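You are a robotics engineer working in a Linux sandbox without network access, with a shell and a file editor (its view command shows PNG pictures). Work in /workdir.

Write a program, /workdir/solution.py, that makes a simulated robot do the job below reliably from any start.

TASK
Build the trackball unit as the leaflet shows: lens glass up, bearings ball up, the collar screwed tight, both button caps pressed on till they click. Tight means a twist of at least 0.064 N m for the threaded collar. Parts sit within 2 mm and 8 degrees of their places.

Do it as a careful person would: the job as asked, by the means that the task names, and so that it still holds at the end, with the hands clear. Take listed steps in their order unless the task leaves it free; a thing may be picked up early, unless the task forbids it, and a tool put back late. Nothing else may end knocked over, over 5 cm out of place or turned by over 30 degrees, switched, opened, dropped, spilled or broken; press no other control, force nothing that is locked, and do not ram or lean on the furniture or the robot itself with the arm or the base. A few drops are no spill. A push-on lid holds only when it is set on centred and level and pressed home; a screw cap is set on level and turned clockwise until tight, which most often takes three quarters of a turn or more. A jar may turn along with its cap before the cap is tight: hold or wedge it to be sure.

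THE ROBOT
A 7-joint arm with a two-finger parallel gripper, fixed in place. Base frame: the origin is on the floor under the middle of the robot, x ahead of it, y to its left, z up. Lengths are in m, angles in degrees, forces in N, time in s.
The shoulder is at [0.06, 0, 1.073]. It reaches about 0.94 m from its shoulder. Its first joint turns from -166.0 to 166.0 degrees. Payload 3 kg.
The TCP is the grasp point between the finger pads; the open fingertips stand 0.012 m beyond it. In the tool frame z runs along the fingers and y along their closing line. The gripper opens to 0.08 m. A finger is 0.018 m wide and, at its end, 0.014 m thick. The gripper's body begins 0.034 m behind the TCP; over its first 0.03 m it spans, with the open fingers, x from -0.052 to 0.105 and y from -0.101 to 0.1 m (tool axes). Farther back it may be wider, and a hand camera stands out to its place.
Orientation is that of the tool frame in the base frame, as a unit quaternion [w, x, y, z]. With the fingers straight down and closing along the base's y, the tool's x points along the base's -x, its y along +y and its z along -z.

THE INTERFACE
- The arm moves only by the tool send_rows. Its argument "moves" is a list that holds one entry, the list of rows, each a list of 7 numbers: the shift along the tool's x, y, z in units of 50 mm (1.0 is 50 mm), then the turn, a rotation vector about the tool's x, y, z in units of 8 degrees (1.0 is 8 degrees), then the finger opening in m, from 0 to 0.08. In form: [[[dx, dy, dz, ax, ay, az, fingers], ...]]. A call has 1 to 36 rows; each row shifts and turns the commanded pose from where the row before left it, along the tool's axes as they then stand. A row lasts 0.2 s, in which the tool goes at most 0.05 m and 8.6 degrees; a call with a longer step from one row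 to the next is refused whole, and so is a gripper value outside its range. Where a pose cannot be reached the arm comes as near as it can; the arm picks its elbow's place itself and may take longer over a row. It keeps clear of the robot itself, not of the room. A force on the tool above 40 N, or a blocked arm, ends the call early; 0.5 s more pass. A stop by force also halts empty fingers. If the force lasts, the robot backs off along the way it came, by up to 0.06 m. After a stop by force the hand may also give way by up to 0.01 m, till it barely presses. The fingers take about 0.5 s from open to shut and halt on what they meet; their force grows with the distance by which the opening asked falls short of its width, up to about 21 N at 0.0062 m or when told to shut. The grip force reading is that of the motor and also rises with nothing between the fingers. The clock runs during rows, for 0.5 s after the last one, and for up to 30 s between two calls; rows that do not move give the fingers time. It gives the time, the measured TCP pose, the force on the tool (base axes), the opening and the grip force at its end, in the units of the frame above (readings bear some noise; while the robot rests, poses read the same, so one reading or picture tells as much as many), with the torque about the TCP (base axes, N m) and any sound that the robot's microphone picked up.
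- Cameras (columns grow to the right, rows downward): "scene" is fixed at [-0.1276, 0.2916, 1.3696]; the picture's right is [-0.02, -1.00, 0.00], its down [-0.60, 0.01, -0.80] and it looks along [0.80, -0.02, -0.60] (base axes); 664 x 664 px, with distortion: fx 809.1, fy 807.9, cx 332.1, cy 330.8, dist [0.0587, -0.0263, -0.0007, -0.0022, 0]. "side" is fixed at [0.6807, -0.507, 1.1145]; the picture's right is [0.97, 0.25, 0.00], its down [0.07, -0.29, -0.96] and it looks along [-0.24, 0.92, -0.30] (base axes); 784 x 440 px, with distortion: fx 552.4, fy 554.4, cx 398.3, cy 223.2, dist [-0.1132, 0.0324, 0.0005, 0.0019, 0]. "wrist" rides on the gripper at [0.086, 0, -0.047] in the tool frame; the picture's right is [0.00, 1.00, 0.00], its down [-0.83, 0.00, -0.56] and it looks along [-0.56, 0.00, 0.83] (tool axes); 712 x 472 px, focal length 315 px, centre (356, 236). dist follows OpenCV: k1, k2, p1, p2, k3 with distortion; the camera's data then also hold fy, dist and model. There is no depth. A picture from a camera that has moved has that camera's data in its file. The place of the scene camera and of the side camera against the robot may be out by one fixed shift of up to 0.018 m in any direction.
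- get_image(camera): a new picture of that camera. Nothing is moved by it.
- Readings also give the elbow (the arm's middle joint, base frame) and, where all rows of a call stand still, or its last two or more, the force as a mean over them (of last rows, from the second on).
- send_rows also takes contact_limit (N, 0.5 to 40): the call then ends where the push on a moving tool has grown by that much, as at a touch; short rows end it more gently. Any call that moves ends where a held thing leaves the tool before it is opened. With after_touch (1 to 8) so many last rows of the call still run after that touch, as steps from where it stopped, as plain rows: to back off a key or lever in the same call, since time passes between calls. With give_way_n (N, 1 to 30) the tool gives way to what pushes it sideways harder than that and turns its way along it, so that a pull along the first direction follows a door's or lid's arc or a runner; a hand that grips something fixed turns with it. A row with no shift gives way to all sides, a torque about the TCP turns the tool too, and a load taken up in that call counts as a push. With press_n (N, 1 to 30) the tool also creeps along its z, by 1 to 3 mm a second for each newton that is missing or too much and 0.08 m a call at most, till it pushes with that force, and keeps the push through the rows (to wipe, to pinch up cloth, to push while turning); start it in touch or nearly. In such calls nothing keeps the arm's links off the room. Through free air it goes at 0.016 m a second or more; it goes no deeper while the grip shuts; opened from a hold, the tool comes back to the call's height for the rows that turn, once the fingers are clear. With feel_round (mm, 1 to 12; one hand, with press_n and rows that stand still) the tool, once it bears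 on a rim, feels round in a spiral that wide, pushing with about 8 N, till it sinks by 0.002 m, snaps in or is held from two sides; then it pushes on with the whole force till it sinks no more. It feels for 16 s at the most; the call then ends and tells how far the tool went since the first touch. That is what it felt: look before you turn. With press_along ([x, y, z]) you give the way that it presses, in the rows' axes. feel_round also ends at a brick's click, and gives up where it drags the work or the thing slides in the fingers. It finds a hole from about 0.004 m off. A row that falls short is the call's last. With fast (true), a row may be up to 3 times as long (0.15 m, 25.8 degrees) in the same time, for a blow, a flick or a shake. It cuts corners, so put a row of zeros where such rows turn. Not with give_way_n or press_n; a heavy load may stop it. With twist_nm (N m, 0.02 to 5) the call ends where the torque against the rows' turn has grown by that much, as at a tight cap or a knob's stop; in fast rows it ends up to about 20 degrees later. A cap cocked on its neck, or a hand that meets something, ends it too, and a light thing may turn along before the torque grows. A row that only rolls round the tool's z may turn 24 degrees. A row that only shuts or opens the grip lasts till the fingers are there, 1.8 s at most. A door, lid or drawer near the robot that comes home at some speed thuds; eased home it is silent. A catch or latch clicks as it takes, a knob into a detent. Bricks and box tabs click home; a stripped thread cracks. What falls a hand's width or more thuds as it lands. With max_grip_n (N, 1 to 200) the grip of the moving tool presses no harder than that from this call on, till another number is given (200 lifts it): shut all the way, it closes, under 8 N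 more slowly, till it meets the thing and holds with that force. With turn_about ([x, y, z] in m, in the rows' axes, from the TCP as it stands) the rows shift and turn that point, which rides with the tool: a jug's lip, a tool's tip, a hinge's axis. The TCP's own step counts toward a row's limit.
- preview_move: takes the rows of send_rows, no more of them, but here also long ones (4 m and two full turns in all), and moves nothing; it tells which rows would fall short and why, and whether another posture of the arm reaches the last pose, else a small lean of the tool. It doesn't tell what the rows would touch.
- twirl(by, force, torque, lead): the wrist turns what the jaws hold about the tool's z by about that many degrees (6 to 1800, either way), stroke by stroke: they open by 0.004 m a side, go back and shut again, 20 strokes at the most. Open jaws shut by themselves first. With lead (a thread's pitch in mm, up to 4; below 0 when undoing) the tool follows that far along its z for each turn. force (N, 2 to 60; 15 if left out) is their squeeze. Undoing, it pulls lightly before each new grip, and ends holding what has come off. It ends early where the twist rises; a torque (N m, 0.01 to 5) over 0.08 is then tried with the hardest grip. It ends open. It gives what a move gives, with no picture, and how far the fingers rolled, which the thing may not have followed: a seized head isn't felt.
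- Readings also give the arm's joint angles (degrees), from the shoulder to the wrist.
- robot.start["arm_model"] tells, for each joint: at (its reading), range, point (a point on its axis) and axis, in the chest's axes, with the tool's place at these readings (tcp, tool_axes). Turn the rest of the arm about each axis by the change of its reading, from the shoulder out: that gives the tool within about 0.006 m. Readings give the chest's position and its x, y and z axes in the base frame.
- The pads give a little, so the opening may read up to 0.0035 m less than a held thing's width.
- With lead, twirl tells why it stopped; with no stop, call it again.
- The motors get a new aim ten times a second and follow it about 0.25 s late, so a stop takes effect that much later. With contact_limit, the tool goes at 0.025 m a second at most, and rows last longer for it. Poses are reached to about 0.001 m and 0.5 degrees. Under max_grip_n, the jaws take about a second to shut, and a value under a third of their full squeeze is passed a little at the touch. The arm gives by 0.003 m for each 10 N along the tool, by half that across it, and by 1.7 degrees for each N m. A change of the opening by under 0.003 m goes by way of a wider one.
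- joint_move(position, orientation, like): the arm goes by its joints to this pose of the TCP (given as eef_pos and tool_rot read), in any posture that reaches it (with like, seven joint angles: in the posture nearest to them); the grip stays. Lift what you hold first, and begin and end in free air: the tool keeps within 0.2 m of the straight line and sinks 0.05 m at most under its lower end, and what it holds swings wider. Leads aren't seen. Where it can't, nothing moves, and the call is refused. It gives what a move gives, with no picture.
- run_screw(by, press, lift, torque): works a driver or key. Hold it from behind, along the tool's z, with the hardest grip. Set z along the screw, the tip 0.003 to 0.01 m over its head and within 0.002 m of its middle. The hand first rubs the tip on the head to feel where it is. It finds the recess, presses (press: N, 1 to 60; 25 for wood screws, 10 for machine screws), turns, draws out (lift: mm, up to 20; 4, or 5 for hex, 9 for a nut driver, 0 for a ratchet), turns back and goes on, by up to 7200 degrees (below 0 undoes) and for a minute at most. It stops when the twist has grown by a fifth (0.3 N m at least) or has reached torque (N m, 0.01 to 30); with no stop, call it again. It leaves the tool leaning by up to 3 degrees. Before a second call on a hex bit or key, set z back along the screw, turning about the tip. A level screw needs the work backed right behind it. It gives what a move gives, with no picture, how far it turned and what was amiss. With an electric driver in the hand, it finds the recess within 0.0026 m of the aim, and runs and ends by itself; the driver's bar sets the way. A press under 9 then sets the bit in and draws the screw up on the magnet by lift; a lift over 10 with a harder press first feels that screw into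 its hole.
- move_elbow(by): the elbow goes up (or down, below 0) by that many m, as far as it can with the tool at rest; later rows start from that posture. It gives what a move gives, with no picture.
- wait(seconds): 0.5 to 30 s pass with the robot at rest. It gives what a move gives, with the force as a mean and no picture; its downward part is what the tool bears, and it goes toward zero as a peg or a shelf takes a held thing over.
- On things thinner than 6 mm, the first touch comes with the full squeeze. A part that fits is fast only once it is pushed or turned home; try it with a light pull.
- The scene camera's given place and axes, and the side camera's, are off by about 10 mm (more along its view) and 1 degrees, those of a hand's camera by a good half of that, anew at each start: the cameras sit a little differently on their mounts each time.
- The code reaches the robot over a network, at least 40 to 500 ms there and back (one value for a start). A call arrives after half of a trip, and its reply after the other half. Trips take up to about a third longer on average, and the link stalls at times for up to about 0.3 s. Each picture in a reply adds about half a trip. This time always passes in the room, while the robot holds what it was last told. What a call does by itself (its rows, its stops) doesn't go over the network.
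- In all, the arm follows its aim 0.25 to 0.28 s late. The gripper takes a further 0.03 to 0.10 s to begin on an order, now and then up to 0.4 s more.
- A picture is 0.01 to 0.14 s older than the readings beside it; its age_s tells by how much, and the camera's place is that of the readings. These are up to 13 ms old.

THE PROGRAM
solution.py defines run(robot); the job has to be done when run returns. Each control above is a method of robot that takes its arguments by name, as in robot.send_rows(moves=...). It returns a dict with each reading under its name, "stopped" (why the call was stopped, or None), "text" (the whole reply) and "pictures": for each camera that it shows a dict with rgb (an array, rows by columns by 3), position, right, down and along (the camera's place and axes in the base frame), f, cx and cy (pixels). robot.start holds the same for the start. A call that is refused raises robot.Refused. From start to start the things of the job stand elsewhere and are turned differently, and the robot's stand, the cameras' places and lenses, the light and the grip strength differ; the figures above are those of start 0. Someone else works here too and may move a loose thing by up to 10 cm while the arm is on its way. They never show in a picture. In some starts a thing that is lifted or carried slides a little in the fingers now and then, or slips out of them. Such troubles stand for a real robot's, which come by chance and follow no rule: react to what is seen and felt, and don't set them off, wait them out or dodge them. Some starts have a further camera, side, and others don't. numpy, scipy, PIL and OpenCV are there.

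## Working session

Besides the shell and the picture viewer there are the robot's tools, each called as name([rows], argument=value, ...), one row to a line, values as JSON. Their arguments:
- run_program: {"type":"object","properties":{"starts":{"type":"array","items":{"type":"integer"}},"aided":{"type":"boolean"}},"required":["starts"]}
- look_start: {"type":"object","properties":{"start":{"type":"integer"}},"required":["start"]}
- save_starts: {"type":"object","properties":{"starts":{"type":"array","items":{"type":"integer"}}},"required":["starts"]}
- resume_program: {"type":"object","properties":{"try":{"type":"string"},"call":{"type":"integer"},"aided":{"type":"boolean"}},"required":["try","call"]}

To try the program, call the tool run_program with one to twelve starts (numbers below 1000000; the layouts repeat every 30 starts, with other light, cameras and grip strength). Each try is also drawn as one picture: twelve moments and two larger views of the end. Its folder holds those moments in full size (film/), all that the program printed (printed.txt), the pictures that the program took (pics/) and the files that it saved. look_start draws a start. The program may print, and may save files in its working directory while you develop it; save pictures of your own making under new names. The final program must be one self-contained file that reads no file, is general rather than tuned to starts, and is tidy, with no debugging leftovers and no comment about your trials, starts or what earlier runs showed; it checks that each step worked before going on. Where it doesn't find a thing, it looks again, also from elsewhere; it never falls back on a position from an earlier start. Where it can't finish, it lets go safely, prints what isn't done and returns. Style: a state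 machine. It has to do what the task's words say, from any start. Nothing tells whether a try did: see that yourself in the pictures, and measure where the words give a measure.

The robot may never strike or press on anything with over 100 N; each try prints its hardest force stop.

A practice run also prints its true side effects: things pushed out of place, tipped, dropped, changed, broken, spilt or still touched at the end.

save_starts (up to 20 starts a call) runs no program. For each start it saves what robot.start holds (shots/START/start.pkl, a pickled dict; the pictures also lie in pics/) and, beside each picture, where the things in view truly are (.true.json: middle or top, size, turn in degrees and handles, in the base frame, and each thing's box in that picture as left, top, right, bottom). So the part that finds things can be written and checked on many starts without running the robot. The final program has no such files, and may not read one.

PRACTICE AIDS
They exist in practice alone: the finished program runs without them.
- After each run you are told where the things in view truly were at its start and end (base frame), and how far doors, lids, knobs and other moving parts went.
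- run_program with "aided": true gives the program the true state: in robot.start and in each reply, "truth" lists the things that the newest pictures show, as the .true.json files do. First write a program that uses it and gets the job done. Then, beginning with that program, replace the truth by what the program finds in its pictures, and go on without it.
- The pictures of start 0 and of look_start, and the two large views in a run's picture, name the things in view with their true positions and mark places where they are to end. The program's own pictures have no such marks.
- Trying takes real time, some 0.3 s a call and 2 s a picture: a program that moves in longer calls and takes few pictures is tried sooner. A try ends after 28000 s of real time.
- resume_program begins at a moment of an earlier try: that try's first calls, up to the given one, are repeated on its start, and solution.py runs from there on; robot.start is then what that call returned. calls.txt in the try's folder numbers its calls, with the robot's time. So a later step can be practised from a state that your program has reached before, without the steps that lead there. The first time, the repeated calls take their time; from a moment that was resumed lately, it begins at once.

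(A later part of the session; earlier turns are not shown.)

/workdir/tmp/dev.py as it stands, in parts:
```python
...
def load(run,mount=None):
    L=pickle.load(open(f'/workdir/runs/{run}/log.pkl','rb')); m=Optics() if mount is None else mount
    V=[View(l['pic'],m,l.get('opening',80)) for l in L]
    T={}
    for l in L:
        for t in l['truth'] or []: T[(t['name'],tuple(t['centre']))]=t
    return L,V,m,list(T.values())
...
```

resume_program(try="067_start190", call=469)

```text
start 190: the program ran to its end; ended at 1199 s after 9 calls; force stops 0; side effects: tb ball on the floor; picture: runs/068_start190/film.png
truly, at the start (base frame, m): weighted foot middle [0.466, 0.51, 0.757], turned -108.0 degrees; blue sensor board middle [0.362, 0.711, 0.755], turned -22.0 degrees; bearing carrier middle [0.457, 0.341, 0.747], turned 53.0 degrees; lens barrel middle [0.317, 0.522, 0.747], turned 101.0 degrees; ball bearing unit middle [0.436, 0.696, 0.752], turned 29.0 degrees; ball bearing unit middle [0.439, 0.4, 0.748], turned -97.0 degrees; ball bearing unit middle [0.262, 0.581, 0.748], turned -62.0 degrees; red ball middle [0.366, 0.443, 0.757], turned -142.0 degrees; threaded collar middle [0.619, 0.354, 0.766], turned -104.0 degrees; button cap middle [0.521, 0.377, 0.746], turned -46.0 degrees; button cap middle [0.563, 0.439, 0.746], turned 61.0 degrees
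truly, at the end (base frame, m): weighted foot middle [0.466, 0.51, 0.757], turned -108.0 degrees; blue sensor board middle [0.466, 0.51, 0.766], turned -109.0 degrees; bearing carrier middle [0.466, 0.51, 0.772], turned -108.0 degrees; lens barrel middle [0.466, 0.51, 0.775], turned 98.0 degrees; ball bearing unit middle [0.456, 0.502, 0.782], turned 50.0 degrees; ball bearing unit middle [0.478, 0.506, 0.782], turned -58.0 degrees; ball bearing unit middle [0.463, 0.523, 0.782], turned -61.0 degrees; red ball middle [-1.145, -0.1, 0.017], turned -20.0 degrees; threaded collar middle [0.182, 0.022, 0.072], turned 84.0 degrees; button cap middle [0.521, 0.377, 0.746], turned -46.0 degrees; button cap middle [0.563, 0.439, 0.746], turned 61.0 degrees; small parts tray middle [0.373, 0.663, 0.746], turned -42.0 degrees; leaflet middle [0.639, 0.681, 0.873], turned -45.0 degrees
Not fitted: ball, collar, orange cap, white cap
```

```bash
cd /workdir && python3 mk.py final && cp solution.py tmp/final_e37.py && wc -l solution.py && awk 'length>120 {print FILENAME": "FNR}' solution.py; grep -n -i 'note\|truth\|open(\|pickle\|debug\|start [0-9]\|trial\|earlier\|TODO' solution.py; python3 - <<'E'
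import ast,re,collections
s=open('/workdir/solution.py').read(); t=ast.parse(s)
words=collections.Counter(re.findall(r'[A-Za-z_]\w*',s))
defs=set()
for n in ast.walk(t):
    if isinstance(n,(ast.FunctionDef,ast.ClassDef)): defs.add(n.name)
    elif isinstance(n,ast.Name) and isinstance(n.ctx,ast.Store): defs.add(n.id)
    elif isinstance(n,ast.Attribute) and isinstance(n.ctx,ast.Store): defs.add(n.attr)
    elif isinstance(n,ast.alias): defs.add((n.asname or n.name).split('.')[0])
print('used once:',[d for d in defs if words[d]<2])
for f in ast.walk(t):
    if isinstance(f,ast.FunctionDef):
        st={n.id for n in ast.walk(f) if isinstance(n,ast.Name) and isinstance(n.ctx,ast.Store)}|{a.arg for a in f.args.args}
        ld={n.id for n in ast.walk(f) if isinstance(n,ast.Name) and isinstance(n.ctx,ast.Load)}
        u=st-ld-{'_','self'}
        if u: print(f.name,u)
E
grep -n '#' solution.py | grep -v -- '# ----' | cut -c1-170; diff <(cat tmp/final_e32.py) solution.py | grep -c '^[<>]'
```

```text
109394
2219 solution.py
637:        def residuals(trial):
638:            return np.r_[triangulate(pairs, trial)[1][used], 0.4 * trial / MOUNT_SPREAD]
used once: []
153:# Edge contrasts: weights on red, green and blue by which the inside exceeds the outside.
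166:    bodies: list            # convex pieces that it is made of
167:    outline: list           # (convex piece, contrast) pairs whose edges show: the body, then marks on top
168:    colour: object = None   # test on (level, redness, blueness)
170:    knob: tuple = None      # height and radius of a mirror ball on it, which shows no steady edge
268:SOCKET = simple_kind("socket", box((-4, 4), (-10, 10), (0,)), DARK, None)   # in the underside of a cap
279:    sunk: float = -np.inf   # level below which it is out of sight
340:LIGHT_TOUCH = 1.4   # N
341:GIVE = 0.3          # mm that the arm gives for each N
362:        self.fell_short = False   # whether a pose was out of reach in the arm's present posture
497:    mount: np.ndarray = field(default_factory=lambda: np.zeros(6))  # error of its seat: shift, turn
1079:        if kind is BOARD:   # its rim looks the same from either side
1140:    fitted: list = field(default_factory=list)   # the parts that are on the foot, in its frame
1142:    phantoms: list = field(default_factory=list)   # parts that a closer look did not bear out
1233:            part = fit(views, settled(part, self.table), hidden_by=masked)   # there is nothing that it could lean on
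1329:    at: np.ndarray            # its place on the foot
1330:    home: float               # height of its underside when it is in place
1331:    entry: float              # height at which it meets what guides it
1332:    release: float            # height at which it is let go
1333:    tips: float               # height of the fingertips over its underside while it is held
1334:    stances: tuple = tuple((yaw, 0) for yaw in range(0, 360, 15))   # the tool's yaw to the foot, and its pitch
1335:    offset: float = 0.0       # the fingers keep this much farther from the foot's middle than the part
1347:PITCH_RANGES = ((-22, 45), (-26, 52), (-30, 60))   # the wider, the higher the hand must stay over the table
1348:FLIP_RANGE, FLIP_FALL = (-45, 78), 28   # a board that is turned over is let go from up to this high
1356:    # The hand leans outward over a cap, or its back would bear on the ball.
1464:    if thing.kind is BOARD and thing.tilt > 90:   # it cannot rest on its edge, so it has to go over in one move
1572:SLIDING = freedoms([(0.5, 0, 0), (0, 0.05, 0), (0, 0, 1.5)], [(0, 0.7, 0), (0, 0, 0.7)])   # in the tool's axes
1596:        self.load = None        # the held part, in the tool's frame
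1679:        self.world.failed_grasps.append(grasp)   # until it is known to hold
1716:            # What lies behind the part may feign or hide its outline, so it is looked at against another background.
1759:NEARBY = box(np.arange(-2, 2.01, 0.1), np.arange(-1.5, 1.51, 0.1), (0,))   # in the tool's axes
1760:PATIENCE = 16   # setbacks borne in one step
1787:        self.target = None      # the loose part that is due
1788:        self.place = None       # the tool pose planned for putting it in
1789:        self.last_seen = None   # where that part was last
1790:        self.pressed = False    # whether the part that is due has been pressed on once more
1801:            except Exception as trouble:   # a refused call or a failed computation is a setback like any other
1973:                # The picture gave the part's line of sight; the touch tells where on that line it is.
1984:            delicate = kind is BALL or kind in SMALL and self.sunk_by() < 2   # a push would tip a bearing
2029:            # The pads follow the collar down, clear of the edge of its knurl, on which they would catch.
2060:            seen.score = 0.0   # it is upside down, or the outline is that of its empty hole
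129
```

```bash
cd /workdir && sed -i 's/\btrial\b/seat/g' src/20_view.py && python3 mk.py final && cp solution.py tmp/final_e37.py && sed -n 636,640p solution.py
```

```text
109391

        def residuals(seat):
            return np.r_[triangulate(pairs, seat)[1][used], 0.4 * seat / MOUNT_SPREAD]

        mount[:] = least_squares(residuals, mount, loss="cauchy", f_scale=tolerance / 4).x
```

run_program(starts=[1027,1028,1029,1030,1031,1032,1033,1034,1035,1036,1037,1038])

```text
start 1027: the program ran to its end; ended at 873 s after 427 calls; force stops 0; side effects: none; picture: runs/069_start1027/film.png
truly, at the start (base frame, m): weighted foot middle [0.553, 0.527, 0.757], turned -115.0 degrees; blue sensor board middle [0.363, 0.679, 0.755], turned -22.0 degrees; bearing carrier middle [0.781, 0.234, 0.747], turned 131.0 degrees; lens barrel middle [0.516, 0.381, 0.747], turned -32.0 degrees; ball bearing unit middle [0.464, 0.628, 0.752], turned -29.0 degrees; ball bearing unit middle [0.427, 0.459, 0.748], turned 98.0 degrees; ball bearing unit middle [0.456, 0.706, 0.748], turned 139.0 degrees; red ball middle [0.58, 0.374, 0.757], turned 139.0 degrees; threaded collar middle [0.65, 0.419, 0.766], turned 58.0 degrees; button cap middle [0.601, 0.295, 0.746], turned -180.0 degrees; button cap middle [0.684, 0.491, 0.746], turned -101.0 degrees
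truly, at the end (base frame, m): weighted foot middle [0.552, 0.528, 0.757], turned -118.0 degrees; blue sensor board middle [0.552, 0.528, 0.766], turned -118.0 degrees; bearing carrier middle [0.552, 0.528, 0.772], turned -118.0 degrees; lens barrel middle [0.552, 0.528, 0.775], turned -40.0 degrees; ball bearing unit middle [0.563, 0.522, 0.782], turned -38.0 degrees; ball bearing unit middle [0.551, 0.541, 0.782], turned 86.0 degrees; ball bearing unit middle [0.54, 0.521, 0.782], turned 113.0 degrees; red ball middle [0.552, 0.528, 0.802], turned 146.0 degrees; threaded collar middle [0.552, 0.528, 0.782], turned 56.0 degrees; button cap middle [0.574, 0.57, 0.763], turned -118.0 degrees; button cap middle [0.53, 0.487, 0.763], turned -118.0 degrees; leaflet middle [0.71, 0.681, 0.873], turned -45.0 degrees; small parts tray middle [0.374, 0.632, 0.746], turned -42.0 degrees
pick: the lens is not where it was
The trackball unit is built.

start 1028: the program ran to its end; ended at 837 s after 424 calls; force stops 0; side effects: none; picture: runs/069_start1028/film.png
truly, at the start (base frame, m): weighted foot middle [0.603, 0.522, 0.757], turned 172.0 degrees; blue sensor board middle [0.365, 0.654, 0.755], turned -23.0 degrees; bearing carrier middle [0.726, 0.157, 0.747], turned -177.0 degrees; lens barrel middle [0.434, 0.784, 0.747], turned 3.0 degrees; ball bearing unit middle [0.541, 0.447, 0.748], turned 32.0 degrees; ball bearing unit middle [0.666, 0.445, 0.748], turned 63.0 degrees; ball bearing unit middle [0.47, 0.513, 0.748], turned -66.0 degrees; red ball middle [0.31, 0.768, 0.757], turned 52.0 degrees; threaded collar middle [0.464, 0.425, 0.766], turned -34.0 degrees; button cap middle [0.653, 0.307, 0.746], turned 26.0 degrees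; button cap middle [0.718, 0.285, 0.746], turned -16.0 degrees
truly, at the end (base frame, m): weighted foot middle [0.592, 0.512, 0.757], turned 171.0 degrees; blue sensor board middle [0.592, 0.512, 0.766], turned 171.0 degrees; bearing carrier middle [0.592, 0.512, 0.772], turned 171.0 degrees; lens barrel middle [0.592, 0.512, 0.775], turned 89.0 degrees; ball bearing unit middle [0.59, 0.499, 0.782], turned 64.0 degrees; ball bearing unit middle [0.604, 0.516, 0.782], turned 74.0 degrees; ball bearing unit middle [0.582, 0.52, 0.782], turned -51.0 degrees; red ball middle [0.592, 0.512, 0.802], turned 58.0 degrees; threaded collar middle [0.592, 0.512, 0.782], turned -31.0 degrees; button cap middle [0.639, 0.505, 0.763], turned -9.0 degrees; button cap middle [0.546, 0.519, 0.763], turned -9.0 degrees; leaflet middle [0.71, 0.681, 0.873], turned -45.0 degrees; small parts tray middle [0.376, 0.606, 0.746], turned -43.0 degrees
insert: stopped in row 27: the held thing left the tool; the commanded pose is now the measured one
pick: stopped in row 16: the held thing left the tool; the commanded pose is now the measured one
The trackball unit is built.

start 1029: the program ran to its end; ended at 745 s after 341 calls; force stops 0; side effects: none; picture: runs/069_start1029/film.png
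truly, at the start (base frame, m): weighted foot middle [0.641, 0.048, 0.757], turned 146.0 degrees; blue sensor board middle [0.768, 0.27, 0.755], turned -70.0 degrees; bearing carrier middle [0.614, 0.181, 0.747], turned -77.0 degrees; lens barrel middle [0.587, 0.25, 0.747], turned -11.0 degrees; ball bearing unit middle [0.719, 0.359, 0.748], turned -150.0 degrees; ball bearing unit middle [0.65, -0.086, 0.748], turned 13.0 degrees; ball bearing unit middle [0.664, -0.042, 0.748], turned 114.0 degrees; red ball middle [0.633, 0.312, 0.757], turned -91.0 degrees; threaded collar middle [0.726, -0.147, 0.766], turned -11.0 degrees; button cap middle [0.792, -0.252, 0.746], turned 14.0 degrees; button cap middle [0.794, 0.055, 0.746], turned 174.0 degrees; small parts tray middle [0.74, 0.23, 0.746], turned -90.0 degrees
truly, at the end (base frame, m): weighted foot middle [0.641, 0.048, 0.757], turned 145.0 degrees; blue sensor board middle [0.64, 0.048, 0.766], turned 145.0 degrees; bearing carrier middle [0.64, 0.048, 0.772], turned 145.0 degrees; lens barrel middle [0.64, 0.048, 0.775], turned -8.0 degrees; ball bearing unit middle [0.635, 0.06, 0.782], turned -156.0 degrees; ball bearing unit middle [0.654, 0.047, 0.782], turned 8.0 degrees; ball bearing unit middle [0.633, 0.037, 0.782], turned 99.0 degrees; red ball middle [0.64, 0.048, 0.802], turned -91.0 degrees; threaded collar middle [0.641, 0.048, 0.782], turned -26.0 degrees; button cap middle [0.679, 0.021, 0.763], turned 145.0 degrees; button cap middle [0.602, 0.075, 0.763], turned 145.0 degrees; small parts tray middle [0.74, 0.23, 0.746], turned -90.0 degrees; leaflet middle [0.957, 0.026, 0.873], turned -91.0 degrees
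insert: stopped in row 15: the held thing left the tool; the commanded pose is now the measured one
The trackball unit is built.

start 1030: the program ran to its end; ended at 757 s after 357 calls; force stops 0; side effects: none; picture: runs/069_start1030/film.png
truly, at the start (base frame, m): weighted foot middle [0.466, 0.51, 0.757], turned -108.0 degrees; blue sensor board middle [0.362, 0.711, 0.755], turned -22.0 degrees; bearing carrier middle [0.457, 0.341, 0.747], turned 53.0 degrees; lens barrel middle [0.317, 0.522, 0.747], turned 101.0 degrees; ball bearing unit middle [0.436, 0.696, 0.752], turned 29.0 degrees; ball bearing unit middle [0.439, 0.4, 0.748], turned -97.0 degrees; ball bearing unit middle [0.262, 0.581, 0.748], turned -62.0 degrees; red ball middle [0.366, 0.443, 0.757], turned -142.0 degrees; threaded collar middle [0.619, 0.354, 0.766], turned -104.0 degrees; button cap middle [0.521, 0.377, 0.746], turned -46.0 degrees; button cap middle [0.563, 0.439, 0.746], turned 61.0 degrees
truly, at the end (base frame, m): weighted foot middle [0.466, 0.509, 0.757], turned -108.0 degrees; blue sensor board middle [0.466, 0.509, 0.766], turned -107.0 degrees; bearing carrier middle [0.466, 0.509, 0.772], turned -107.0 degrees; lens barrel middle [0.466, 0.509, 0.775], turned 99.0 degrees; ball bearing unit middle [0.463, 0.522, 0.782], turned 73.0 degrees; ball bearing unit middle [0.478, 0.505, 0.782], turned -65.0 degrees; ball bearing unit middle [0.456, 0.5, 0.782], turned -59.0 degrees; red ball middle [0.466, 0.509, 0.802], turned -145.0 degrees; threaded collar middle [0.466, 0.509, 0.782], turned -107.0 degrees; button cap middle [0.481, 0.554, 0.763], turned -108.0 degrees; button cap middle [0.452, 0.465, 0.763], turned 72.0 degrees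; small parts tray middle [0.373, 0.663, 0.746], turned -42.0 degrees; leaflet middle [0.639, 0.681, 0.873], turned -45.0 degrees
The trackball unit is built.

start 1031: the program ran to its end; ended at 595 s after 322 calls; force stops 0; side effects: none; picture: runs/069_start1031/film.png
truly, at the start (base frame, m): weighted foot middle [0.518, 0.523, 0.757], turned -98.0 degrees; blue sensor board middle [0.353, 0.689, 0.755], turned -27.0 degrees; bearing carrier middle [0.693, 0.368, 0.747], turned 59.0 degrees; lens barrel middle [0.458, 0.633, 0.751], turned 122.0 degrees; ball bearing unit middle [0.482, 0.67, 0.748], turned -110.0 degrees; ball bearing unit middle [0.637, 0.404, 0.748], turned -73.0 degrees; ball bearing unit middle [0.258, 0.531, 0.748], turned -58.0 degrees; red ball middle [0.388, 0.469, 0.757], turned -112.0 degrees; threaded collar middle [0.655, 0.278, 0.766], turned -126.0 degrees; button cap middle [0.614, 0.148, 0.746], turned 56.0 degrees; button cap middle [0.384, 0.382, 0.746], turned -2.0 degrees
truly, at the end (base frame, m): weighted foot middle [0.518, 0.523, 0.757], turned -98.0 degrees; blue sensor board middle [0.518, 0.523, 0.766], turned -98.0 degrees; bearing carrier middle [0.518, 0.523, 0.772], turned -98.0 degrees; lens barrel middle [0.518, 0.523, 0.775], turned 123.0 degrees; ball bearing unit middle [0.531, 0.521, 0.782], turned 23.0 degrees; ball bearing unit middle [0.513, 0.535, 0.782], turned -93.0 degrees; ball bearing unit middle [0.509, 0.513, 0.782], turned -54.0 degrees; red ball middle [0.518, 0.523, 0.802], turned -110.0 degrees; threaded collar middle [0.518, 0.523, 0.782], turned -124.0 degrees; button cap middle [0.524, 0.57, 0.763], turned 82.0 degrees; button cap middle [0.511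, 0.477, 0.763], turned 82.0 degrees; leaflet middle [0.674, 0.646, 0.873], turned -45.0 degrees; small parts tray middle [0.36, 0.641, 0.746], turned -47.0 degrees
The trackball unit is built.

start 1032: the program ran to its end; ended at 679 s after 366 calls; force stops 0; side effects: none; picture: runs/069_start1032/film.png
truly, at the start (base frame, m): weighted foot middle [0.638, 0.488, 0.757], turned 108.0 degrees; blue sensor board middle [0.408, 0.711, 0.755], turned -25.0 degrees; bearing carrier middle [0.768, 0.211, 0.747], turned -37.0 degrees; lens barrel middle [0.332, 0.506, 0.747], turned 104.0 degrees; ball bearing unit middle [0.458, 0.376, 0.748], turned -5.0 degrees; ball bearing unit middle [0.54, 0.456, 0.748], turned -131.0 degrees; ball bearing unit middle [0.47, 0.633, 0.752], turned 93.0 degrees; red ball middle [0.537, 0.315, 0.757], turned 164.0 degrees; threaded collar middle [0.691, 0.263, 0.766], turned 1.0 degrees; button cap middle [0.766, 0.387, 0.746], turned -15.0 degrees; button cap middle [0.56, 0.406, 0.746], turned 6.0 degrees
truly, at the end (base frame, m): weighted foot middle [0.628, 0.478, 0.757], turned 108.0 degrees; blue sensor board middle [0.628, 0.479, 0.766], turned 108.0 degrees; bearing carrier middle [0.629, 0.478, 0.772], turned 106.0 degrees; lens barrel middle [0.628, 0.478, 0.775], turned 102.0 degrees; ball bearing unit middle [0.616, 0.474, 0.782], turned -12.0 degrees; ball bearing unit middle [0.638, 0.469, 0.782], turned -143.0 degrees; ball bearing unit middle [0.632, 0.491, 0.782], turned 91.0 degrees; red ball middle [0.629, 0.478, 0.802], turned 166.0 degrees; threaded collar middle [0.628, 0.478, 0.782], turned 3.0 degrees; button cap middle [0.643, 0.433, 0.763], turned -73.0 degrees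; button cap middle [0.614, 0.523, 0.763], turned -72.0 degrees; leaflet middle [0.745, 0.646, 0.873], turned -45.0 degrees; small parts tray middle [0.416, 0.663, 0.746], turned -45.0 degrees
The trackball unit is built.

start 1033: the program ran to its end; ended at 1170 s after 457 calls; force stops 0; side effects: none; picture: runs/069_start1033/film.png
truly, at the start (base frame, m): weighted foot middle [0.335, 0.53, 0.757], turned -44.0 degrees; blue sensor board middle [0.444, 0.66, 0.755], turned -28.0 degrees; bearing carrier middle [0.526, 0.398, 0.747], turned -109.0 degrees; lens barrel middle [0.571, 0.535, 0.747], turned -22.0 degrees; ball bearing unit middle [0.494, 0.728, 0.748], turned 6.0 degrees; ball bearing unit middle [0.333, 0.653, 0.748], turned 57.0 degrees; ball bearing unit middle [0.547, 0.488, 0.748], turned 78.0 degrees; red ball middle [0.627, 0.408, 0.757], turned -100.0 degrees; threaded collar middle [0.742, 0.161, 0.766], turned -4.0 degrees; button cap middle [0.602, 0.554, 0.746], turned 48.0 degrees; button cap middle [0.726, 0.409, 0.746], turned -95.0 degrees
truly, at the end (base frame, m): weighted foot middle [0.335, 0.53, 0.757], turned -44.0 degrees; blue sensor board middle [0.335, 0.531, 0.766], turned -44.0 degrees; bearing carrier middle [0.335, 0.53, 0.772], turned -44.0 degrees; lens barrel middle [0.334, 0.53, 0.775], turned -20.0 degrees; ball bearing unit middle [0.338, 0.517, 0.782], turned -67.0 degrees; ball bearing unit middle [0.344, 0.54, 0.782], turned 126.0 degrees; ball bearing unit middle [0.322, 0.533, 0.782], turned 66.0 degrees; red ball middle [0.335, 0.53, 0.802], turned -100.0 degrees; threaded collar middle [0.335, 0.53, 0.782], turned -3.0 degrees; button cap middle [0.301, 0.563, 0.763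], turned 136.0 degrees; button cap middle [0.369, 0.498, 0.763], turned -44.0 degrees; small parts tray middle [0.45, 0.612, 0.746], turned -48.0 degrees; leaflet middle [0.745, 0.646, 0.873], turned -45.0 degrees
pick: the bearing is not where it was
insert: stopped in row 26: the held thing left the tool; the commanded pose is now the measured one
pick: stopped in row 16: the held thing left the tool; the commanded pose is now the measured one
The trackball unit is built.

start 1034: the program ran to its end; ended at 700 s after 373 calls; force stops 0; side effects: none; picture: runs/069_start1034/film.png
truly, at the start (base frame, m): weighted foot middle [0.842, -0.176, 0.757], turned 167.0 degrees; blue sensor board middle [0.842, 0.134, 0.755], turned -60.0 degrees; bearing carrier middle [0.7, -0.095, 0.747], turned 77.0 degrees; lens barrel middle [0.635, -0.113, 0.747], turned -149.0 degrees; ball bearing unit middle [0.669, -0.22, 0.748], turned -20.0 degrees; ball bearing unit middle [0.765, -0.059, 0.748], turned 64.0 degrees; ball bearing unit middle [0.876, -0.094, 0.748], turned 4.0 degrees; red ball middle [0.679, -0.005, 0.757], turned 12.0 degrees; threaded collar middle [0.725, -0.263, 0.766], turned 11.0 degrees; button cap middle [0.825, -0.329, 0.746], turned -110.0 degrees; button cap middle [0.828, -0.058, 0.746], turned -64.0 degrees
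truly, at the end (base frame, m): weighted foot middle [0.787, -0.164, 0.757], turned 150.0 degrees; blue sensor board middle [0.787, -0.164, 0.766], turned 150.0 degrees; bearing carrier middle [0.786, -0.164, 0.772], turned 151.0 degrees; lens barrel middle [0.786, -0.164, 0.775], turned -154.0 degrees; ball bearing unit middle [0.799, -0.164, 0.782], turned -7.0 degrees; ball bearing unit middle [0.78, -0.176, 0.782], turned 69.0 degrees; ball bearing unit middle [0.779, -0.153, 0.782], turned -44.0 degrees; red ball middle [0.786, -0.164, 0.802], turned 17.0 degrees; threaded collar middle [0.787, -0.164, 0.782], turned 11.0 degrees; button cap middle [0.827, -0.188, 0.763], turned -30.0 degrees; button cap middle [0.746, -0.141, 0.763], turned -30.0 degrees; leaflet middle [1.029, -0.129, 0.873], turned -90.0 degrees; small parts tray middle [0.822, 0.089, 0.746], turned -80.0 degrees
The trackball unit is built.

start 1035: the program ran to its end; ended at 745 s after 387 calls; force stops 0; side effects: none; picture: runs/069_start1035/film.png
truly, at the start (base frame, m): weighted foot middle [0.575, 0.423, 0.757], turned 123.0 degrees; blue sensor board middle [0.455, 0.66, 0.755], turned -27.0 degrees; bearing carrier middle [0.6, 0.219, 0.747], turned 125.0 degrees; lens barrel middle [0.531, 0.288, 0.747], turned -12.0 degrees; ball bearing unit middle [0.644, 0.275, 0.748], turned 40.0 degrees; ball bearing unit middle [0.687, 0.433, 0.748], turned -75.0 degrees; ball bearing unit middle [0.538, 0.526, 0.745], turned -136.0 degrees; red ball middle [0.497, 0.356, 0.757], turned -174.0 degrees; threaded collar middle [0.736, 0.257, 0.766], turned -149.0 degrees; button cap middle [0.773, 0.193, 0.746], turned 85.0 degrees; button cap middle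 [0.701, 0.369, 0.746], turned 26.0 degrees; small parts tray middle [0.462, 0.612, 0.746], turned -47.0 degrees
truly, at the end (base frame, m): weighted foot middle [0.574, 0.423, 0.757], turned 123.0 degrees; blue sensor board middle [0.574, 0.423, 0.766], turned 123.0 degrees; bearing carrier middle [0.574, 0.423, 0.772], turned 123.0 degrees; lens barrel middle [0.574, 0.423, 0.775], turned -12.0 degrees; ball bearing unit middle [0.563, 0.416, 0.782], turned 44.0 degrees; ball bearing unit middle [0.586, 0.417, 0.782], turned -103.0 degrees; ball bearing unit middle [0.573, 0.437, 0.782], turned -99.0 degrees; red ball middle [0.574, 0.423, 0.802], turned -171.0 degrees; threaded collar middle [0.574, 0.423, 0.782], turned -145.0 degrees; button cap middle [0.599, 0.384, 0.763], turned 123.0 degrees; button cap middle [0.548, 0.463, 0.763], turned -57.0 degrees; leaflet middle [0.792, 0.586, 0.873], turned -46.0 degrees; small parts tray middle [0.462, 0.612, 0.746], turned -47.0 degrees
The trackball unit is built.

start 1036: the program ran to its end; ended at 741 s after 370 calls; force stops 0; side effects: none; picture: runs/069_start1036/film.png
truly, at the start (base frame, m): weighted foot middle [0.568, 0.519, 0.757], turned -148.0 degrees; blue sensor board middle [0.351, 0.723, 0.755], turned -22.0 degrees; bearing carrier middle [0.823, 0.421, 0.747], turned -90.0 degrees; lens barrel middle [0.302, 0.594, 0.747], turned -153.0 degrees; ball bearing unit middle [0.446, 0.469, 0.748], turned 123.0 degrees; ball bearing unit middle [0.548, 0.361, 0.748], turned -137.0 degrees; ball bearing unit middle [0.464, 0.588, 0.748], turned -173.0 degrees; red ball middle [0.323, 0.816, 0.757], turned -114.0 degrees; threaded collar middle [0.578, 0.313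, 0.766], turned -125.0 degrees; button cap middle [0.714, 0.311, 0.746], turned -164.0 degrees; button cap middle [0.386, 0.452, 0.746], turned 62.0 degrees; small parts tray middle [0.361, 0.675, 0.746], turned -42.0 degrees
truly, at the end (base frame, m): weighted foot middle [0.568, 0.519, 0.757], turned -147.0 degrees; blue sensor board middle [0.568, 0.519, 0.766], turned -147.0 degrees; bearing carrier middle [0.567, 0.519, 0.772], turned -147.0 degrees; lens barrel middle [0.567, 0.52, 0.775], turned -156.0 degrees; ball bearing unit middle [0.573, 0.531, 0.782], turned 124.0 degrees; ball bearing unit middle [0.554, 0.519, 0.782], turned -75.0 degrees; ball bearing unit middle [0.574, 0.508, 0.782], turned -170.0 degrees; red ball middle [0.567, 0.519, 0.802], turned 169.0 degrees; threaded collar middle [0.568, 0.519, 0.782], turned -126.0 degrees; button cap middle [0.607, 0.544, 0.763], turned -147.0 degrees; button cap middle [0.528, 0.494, 0.763], turned 33.0 degrees; leaflet middle [0.647, 0.724, 0.873], turned -48.0 degrees; small parts tray middle [0.361, 0.675, 0.746], turned -42.0 degrees
The trackball unit is built.

start 1037: the program ran to its end; ended at 688 s after 333 calls; force stops 0; side effects: none; picture: runs/069_start1037/film.png
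truly, at the start (base frame, m): weighted foot middle [0.621, 0.404, 0.757], turned 151.0 degrees; blue sensor board middle [0.358, 0.58, 0.755], turned -24.0 degrees; bearing carrier middle [0.473, 0.346, 0.747], turned -30.0 degrees; lens barrel middle [0.342, 0.412, 0.747], turned 104.0 degrees; ball bearing unit middle [0.44, 0.438, 0.748], turned -116.0 degrees; ball bearing unit middle [0.531, 0.385, 0.748], turned 67.0 degrees; ball bearing unit middle [0.524, 0.526, 0.748], turned -87.0 degrees; red ball middle [0.324, 0.505, 0.761], turned -33.0 degrees; threaded collar middle [0.739, 0.207, 0.766], turned -137.0 degrees; button cap middle [0.801, 0.301, 0.746], turned -99.0 degrees; button cap middle [0.75, 0.362, 0.746], turned -109.0 degrees
truly, at the end (base frame, m): weighted foot middle [0.621, 0.404, 0.757], turned 150.0 degrees; blue sensor board middle [0.62, 0.403, 0.766], turned 150.0 degrees; bearing carrier middle [0.62, 0.404, 0.772], turned 150.0 degrees; lens barrel middle [0.621, 0.404, 0.775], turned 93.0 degrees; ball bearing unit middle [0.614, 0.415, 0.782], turned -126.0 degrees; ball bearing unit middle [0.614, 0.392, 0.782], turned 67.0 degrees; ball bearing unit middle [0.634, 0.404, 0.782], turned -86.0 degrees; red ball middle [0.621, 0.404, 0.802], turned -33.0 degrees; threaded collar middle [0.621, 0.404, 0.782], turned -137.0 degrees; button cap middle [0.661, 0.38, 0.763], turned -30.0 degrees; button cap middle [0.58, 0.427, 0.763], turned 150.0 degrees; leaflet middle [0.745, 0.575, 0.873], turned -45.0 degrees; small parts tray middle [0.367, 0.532, 0.746], turned -44.0 degrees
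The trackball unit is built.

start 1038: the program ran to its end; ended at 721 s after 383 calls; force stops 0; side effects: none; picture: runs/069_start1038/film.png
truly, at the start (base frame, m): weighted foot middle [0.605, 0.473, 0.757], turned -110.0 degrees; blue sensor board middle [0.388, 0.699, 0.755], turned -25.0 degrees; bearing carrier middle [0.842, 0.372, 0.747], turned -13.0 degrees; lens barrel middle [0.594, 0.592, 0.747], turned 64.0 degrees; ball bearing unit middle [0.323, 0.514, 0.748], turned -110.0 degrees; ball bearing unit middle [0.37, 0.799, 0.748], turned 147.0 degrees; ball bearing unit middle [0.431, 0.461, 0.748], turned 44.0 degrees; red ball middle [0.285, 0.741, 0.757], turned 150.0 degrees; threaded collar middle [0.626, 0.312, 0.766], turned 137.0 degrees; button cap middle [0.51, 0.381, 0.746], turned 76.0 degrees; button cap middle [0.685, 0.267, 0.746], turned -155.0 degrees
truly, at the end (base frame, m): weighted foot middle [0.605, 0.473, 0.757], turned -111.0 degrees; blue sensor board middle [0.605, 0.473, 0.766], turned -111.0 degrees; bearing carrier middle [0.605, 0.473, 0.772], turned -111.0 degrees; lens barrel middle [0.605, 0.473, 0.775], turned 64.0 degrees; ball bearing unit middle [0.603, 0.486, 0.782], turned -112.0 degrees; ball bearing unit middle [0.594, 0.465, 0.782], turned 68.0 degrees; ball bearing unit middle [0.617, 0.469, 0.782], turned 43.0 degrees; red ball middle [0.605, 0.473, 0.802], turned 149.0 degrees; threaded collar middle [0.605, 0.473, 0.782], turned 146.0 degrees; button cap middle [0.622, 0.517, 0.763], turned 69.0 degrees; button cap middle [0.588, 0.429, 0.763], turned -111.0 degrees; leaflet middle [0.71, 0.681, 0.873], turned -45.0 degrees; small parts tray middle [0.396,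 0.651, 0.746], turned -45.0 degrees
The trackball unit is built.
```

```bash
cd /workdir && cat tmp/sheet.py; python3 tmp/sheet.py tmp/out.png 1027:0.552,0.528 1028:0.592,0.512 1029:0.641,0.048 1030:0.466,0.509 1031:0.518,0.523 1032:0.628,0.478 1033:0.335,0.53 1034:0.787,-0.164 1035:0.574,0.423 1036:0.568,0.519 1037:0.621,0.404 1038:0.605,0.473; ls runs/069_start1031; tail -70 runs/069_start1031/calls.txt | cut -c1-200
```

```text
"""sheet.py OUT RUNDIR:x,y ...: for each try, the wrist picture that shows the most brass over the foot"""
import sys,glob,json,numpy as np,cv2
tiles=[]
for arg in sys.argv[2:]:
    d,xy=arg.split(':'); d=glob.glob(f'/workdir/runs/*_start{d}')[-1]
    P=np.array([*map(float,xy.split(',')),0.782]); best=(-1,None,'')
    for f in sorted(glob.glob(d+'/pics/*_wrist.png')):
        c=json.load(open(f[:-4]+'.json')); A=np.array([c['right'],c['down'],c['along']]); l=A@(P-np.array(c['position']))
        if not 0.05<l[2]<0.22: continue
        u,v=l[:2]/l[2]*c['f']+[c['cx'],c['cy']]; r=0.032/l[2]*c['f']
        im=cv2.imread(f); M=np.array([[160/r,0,160-u*160/r],[0,160/r,160-v*160/r]])
        t=cv2.warpAffine(im,M,(320,320),flags=cv2.INTER_CUBIC); h,s,val=cv2.split(cv2.cvtColor(t,cv2.COLOR_BGR2HSV))
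        gold=(h>14)&(h<32)&(s>140)&(val>40); glass=(h>90)&(h<112)&(s>70)&(val>50)
        n,lab,st,_=cv2.connectedComponentsWithStats(cv2.morphologyEx(gold.astype('uint8'),cv2.MORPH_OPEN,np.ones((5,5),'uint8')))
        a=sorted(st[1:,4])[::-1]+[0]*3
        sc=a[2]+min(glass[110:210,110:210].sum(),600)*(a[2]>200)
        if sc>best[0]: best=(sc,t,f[-13:-10])
    t=best[1].copy(); cv2.putText(t,d[-4:]+' #'+best[2],(4,18),0,0.6,(255,255,255),2); tiles.append(t)
while len(tiles)%4: tiles.append(np.zeros_like(tiles[0]))
cv2.imwrite(sys.argv[1],np.vstack([np.hstack(tiles[i:i+4]) for i in range(0,len(tiles),4)]))
calls.txt
film
film.png
pics
printed.txt
solution.py
253 476.4 s send_rows
254 479.9 s send_rows
255 481.1 s send_rows
256 482.5 s send_rows
257 483.9 s send_rows
258 488.0 s send_rows
259 488.8 s send_rows
260 489.6 s send_rows
261 490.4 s send_rows
262 491.2 s send_rows
263 492.0 s send_rows
264 492.8 s send_rows
265 493.6 s send_rows
266 494.4 s send_rows
267 495.3 s send_rows
268 496.1 s send_rows
269 496.9 s send_rows
270 498.3 s send_rows
271 500.6 s send_rows
272 500.7 s get_image
273 503.8 s send_rows
274 503.9 s get_image
275 508.2 s send_rows
276 508.4 s get_image
277 509.6 s send_rows
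278 515.0 s send_rows
279 517.6 s send_rows
280 517.7 s get_image
281 518.6 s send_rows
282 520.4 s send_rows
283 522.0 s send_rows
284 526.6 s send_rows
285 526.7 s get_image
286 528.1 s send_rows
287 529.5 s send_rows
288 531.2 s send_rows
289 533.1 s send_rows
290 534.5 s send_rows
291 536.1 s send_rows
292 536.2 s get_image
293 540.1 s send_rows
294 540.2 s get_image
295 544.5 s send_rows
296 544.6 s get_image
297 545.8 s send_rows
298 550.0 s send_rows
299 552.6 s send_rows
300 552.7 s get_image
301 553.6 s send_rows
302 555.4 s send_rows
303 557.0 s send_rows
304 565.0 s send_rows
305 567.0 s send_rows
306 567.1 s get_image
307 568.5 s send_rows
308 570.0 s send_rows
309 571.4 s send_rows
310 572.8 s send_rows
311 574.6 s send_rows
312 576.4 s send_rows
313 578.3 s send_rows
314 579.9 s send_rows
315 580.1 s get_image
316 582.8 s send_rows
317 582.9 s get_image
318 587.2 s send_rows
319 587.3 s get_image
320 591.8 s send_rows
321 591.9 s get_image
322 594.8 s send_rows
```

View /workdir/tmp/out.png

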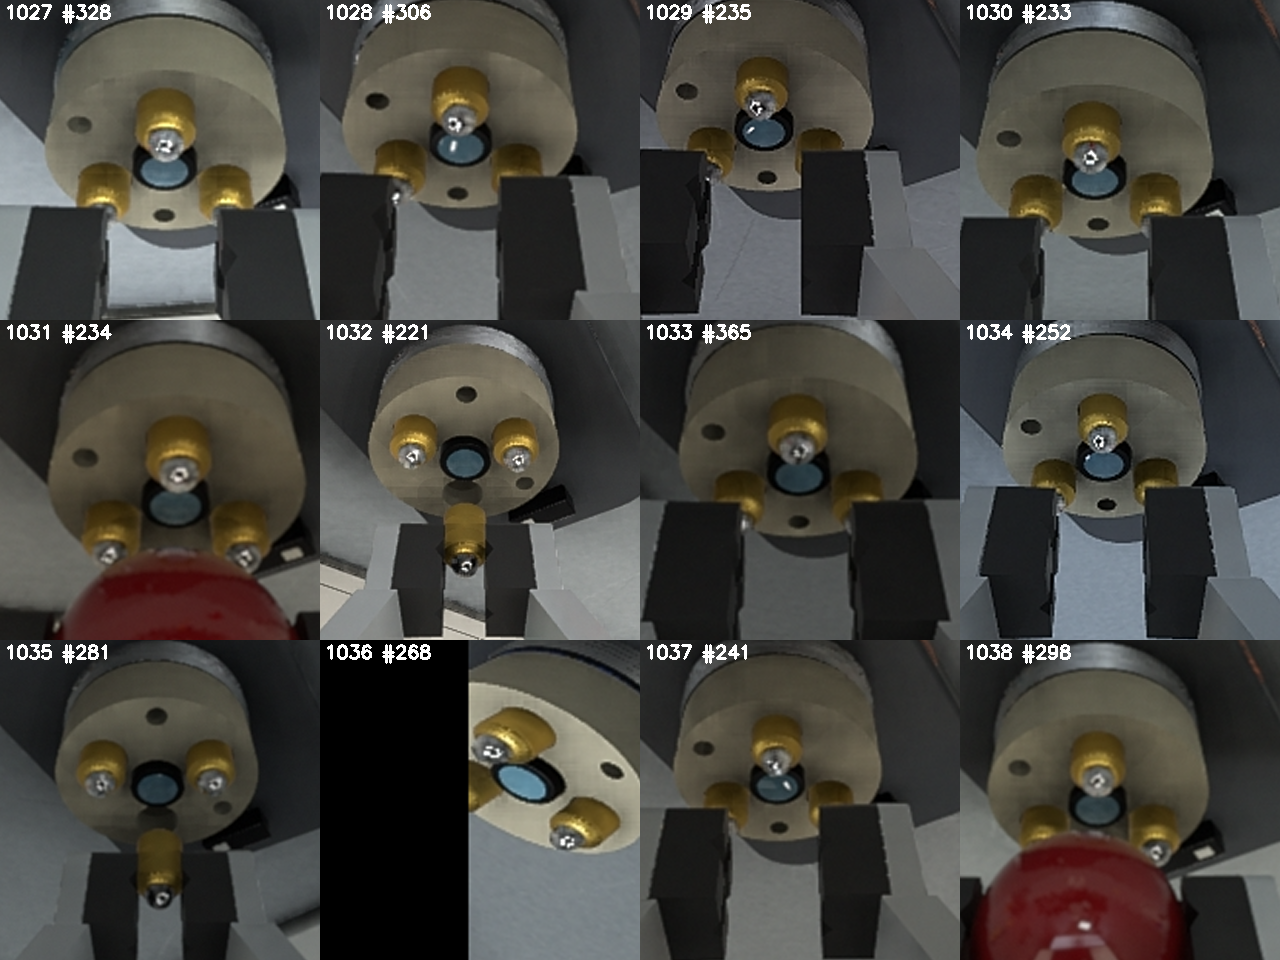

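```bash
cd /workdir && cat > tmp/sheet2.py <<'E'
import sys,glob,json,numpy as np,cv2
tiles=[]
for arg in sys.argv[1:]:
    d,xy,n=arg.split(':'); d=glob.glob(f'/workdir/runs/*_start{d}')[-1]
    P=np.array([*map(float,xy.split(',')),0.782]); last=None
    for f in sorted(glob.glob(d+'/pics/*_wrist.png')):
        if int(f[-13:-10])>=int(n): break
        c=json.load(open(f[:-4]+'.json')); A=np.array([c['right'],c['down'],c['along']]); l=A@(P-np.array(c['position']))
        if not 0.05<l[2]<0.16 or abs(l[0])>0.03: continue
        last=(f,c,l)
    f,c,l=last; u,v=l[:2]/l[2]*c['f']+[c['cx'],c['cy']]; r=0.032/l[2]*c['f']
    t=cv2.warpAffine(cv2.imread(f),np.array([[130/r,0,130-u*130/r],[0,130/r,130-v*130/r]]),(260,260),flags=cv2.INTER_CUBIC)
    cv2.putText(t,d[-4:]+' #'+f[-13:-10],(4,18),0,0.6,(255,255,255),2); tiles.append(t)
while len(tiles)%5: tiles.append(np.zeros_like(tiles[0]))
cv2.imwrite('/workdir/tmp/out2.png',np.vstack([np.hstack(tiles[i:i+5]) for i in range(0,len(tiles),5)]))
E
python3 tmp/sheet2.py 1027:0.552,0.528:328 1028:0.592,0.512:306 1029:0.641,0.048:235 1030:0.466,0.509:233 1033:0.335,0.53:365 1034:0.787,-0.164:252 1036:0.568,0.519:255 1037:0.621,0.404:241 1038:0.605,0.473:275; cmp solution.py tmp/final_e37.py && cmp solution.py runs/069_start1038/solution.py && echo same
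```

```text
same
```

View /workdir/tmp/out2.png

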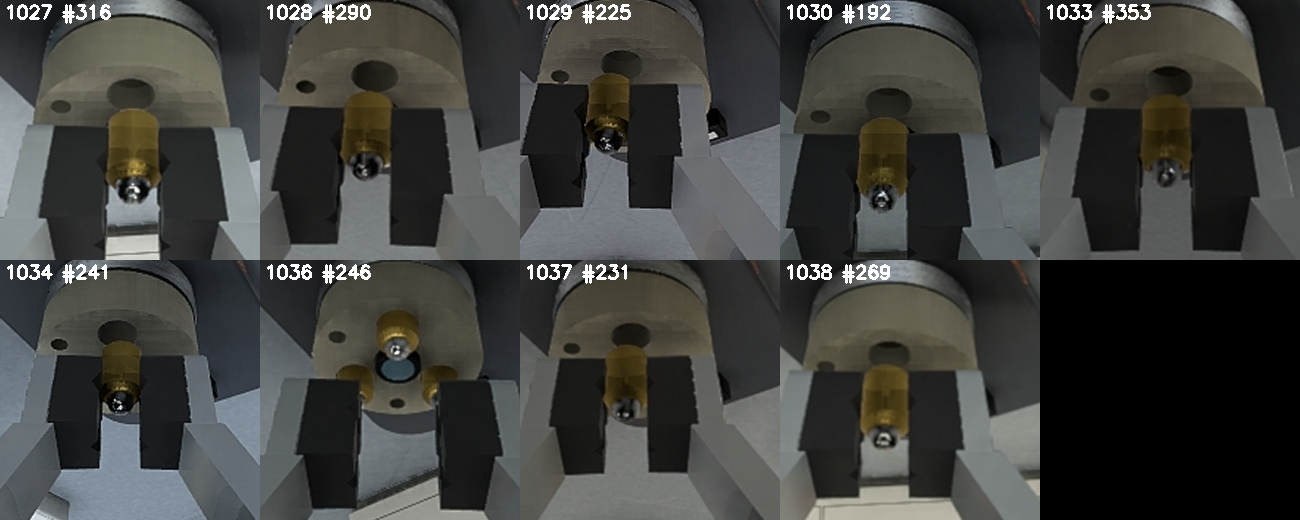

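View /workdir/runs/069_start1033/film.png

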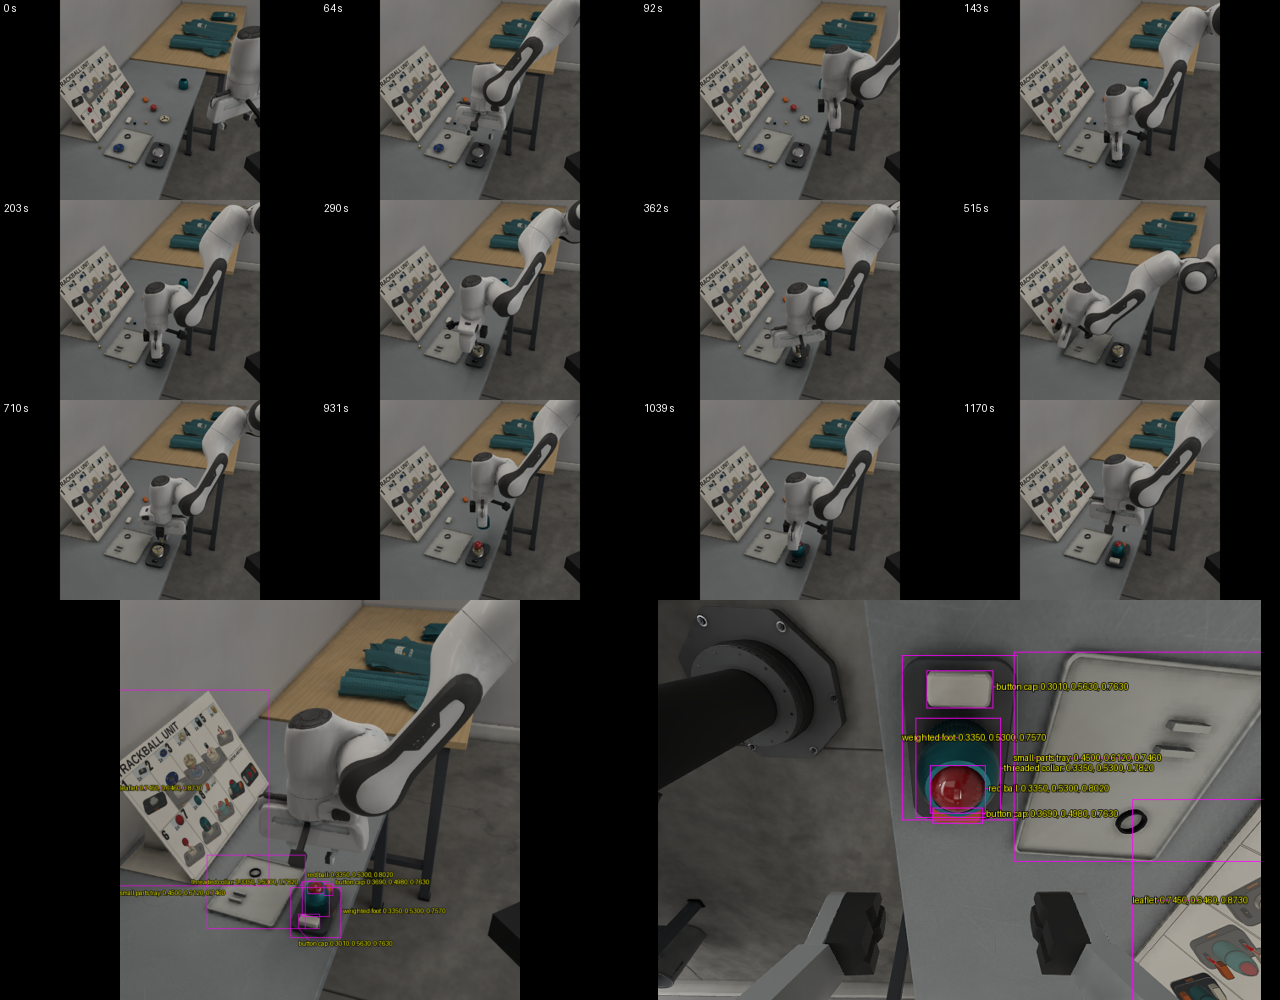

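```bash
cd /workdir && cat > tmp/sheet3.py <<'E'
import sys,glob,json,numpy as np,cv2
rows=[]; S=150
for arg in sys.argv[1:]:
    d,xy=arg.split(':'); d=glob.glob(f'/workdir/runs/*_start{d}')[-1]
    P=np.array([*map(float,xy.split(',')),0.785]); tiles=[]
    for f in sorted(glob.glob(d+'/pics/*_wrist.png')):
        c=json.load(open(f[:-4]+'.json')); A=np.array([c['right'],c['down'],c['along']]); l=A@(P-np.array(c['position']))
        if not 0.05<l[2]<0.15 or abs(l[0])>0.02: continue
        u,v=l[:2]/l[2]*c['f']+[c['cx'],c['cy']]; r=0.03/l[2]*c['f']; k=S/2/r
        t=cv2.warpAffine(cv2.imread(f),np.array([[k,0,S/2-u*k],[0,k,S/2-v*k]]),(S,S),flags=cv2.INTER_CUBIC)
        h,s,val=cv2.split(cv2.cvtColor(t,cv2.COLOR_BGR2HSV))
        if ((h>14)&(h<32)&(s>150)&(val>30)).sum()<250: continue
        cv2.putText(t,d[-4:]+' '+f[-13:-10],(2,12),0,0.4,(255,255,255),1); tiles.append(t)
    tiles=tiles[:8]+[np.zeros((S,S,3),'uint8')]*(8-len(tiles)); rows.append(np.hstack(tiles))
cv2.imwrite('/workdir/tmp/out3.png',np.vstack(rows))
E
python3 tmp/sheet3.py 1027:0.552,0.528 1028:0.592,0.512 1029:0.641,0.048 1030:0.466,0.509 1033:0.335,0.53 1034:0.787,-0.164 1036:0.568,0.519 1037:0.621,0.404 1038:0.605,0.473
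```

```text
(no output)
```

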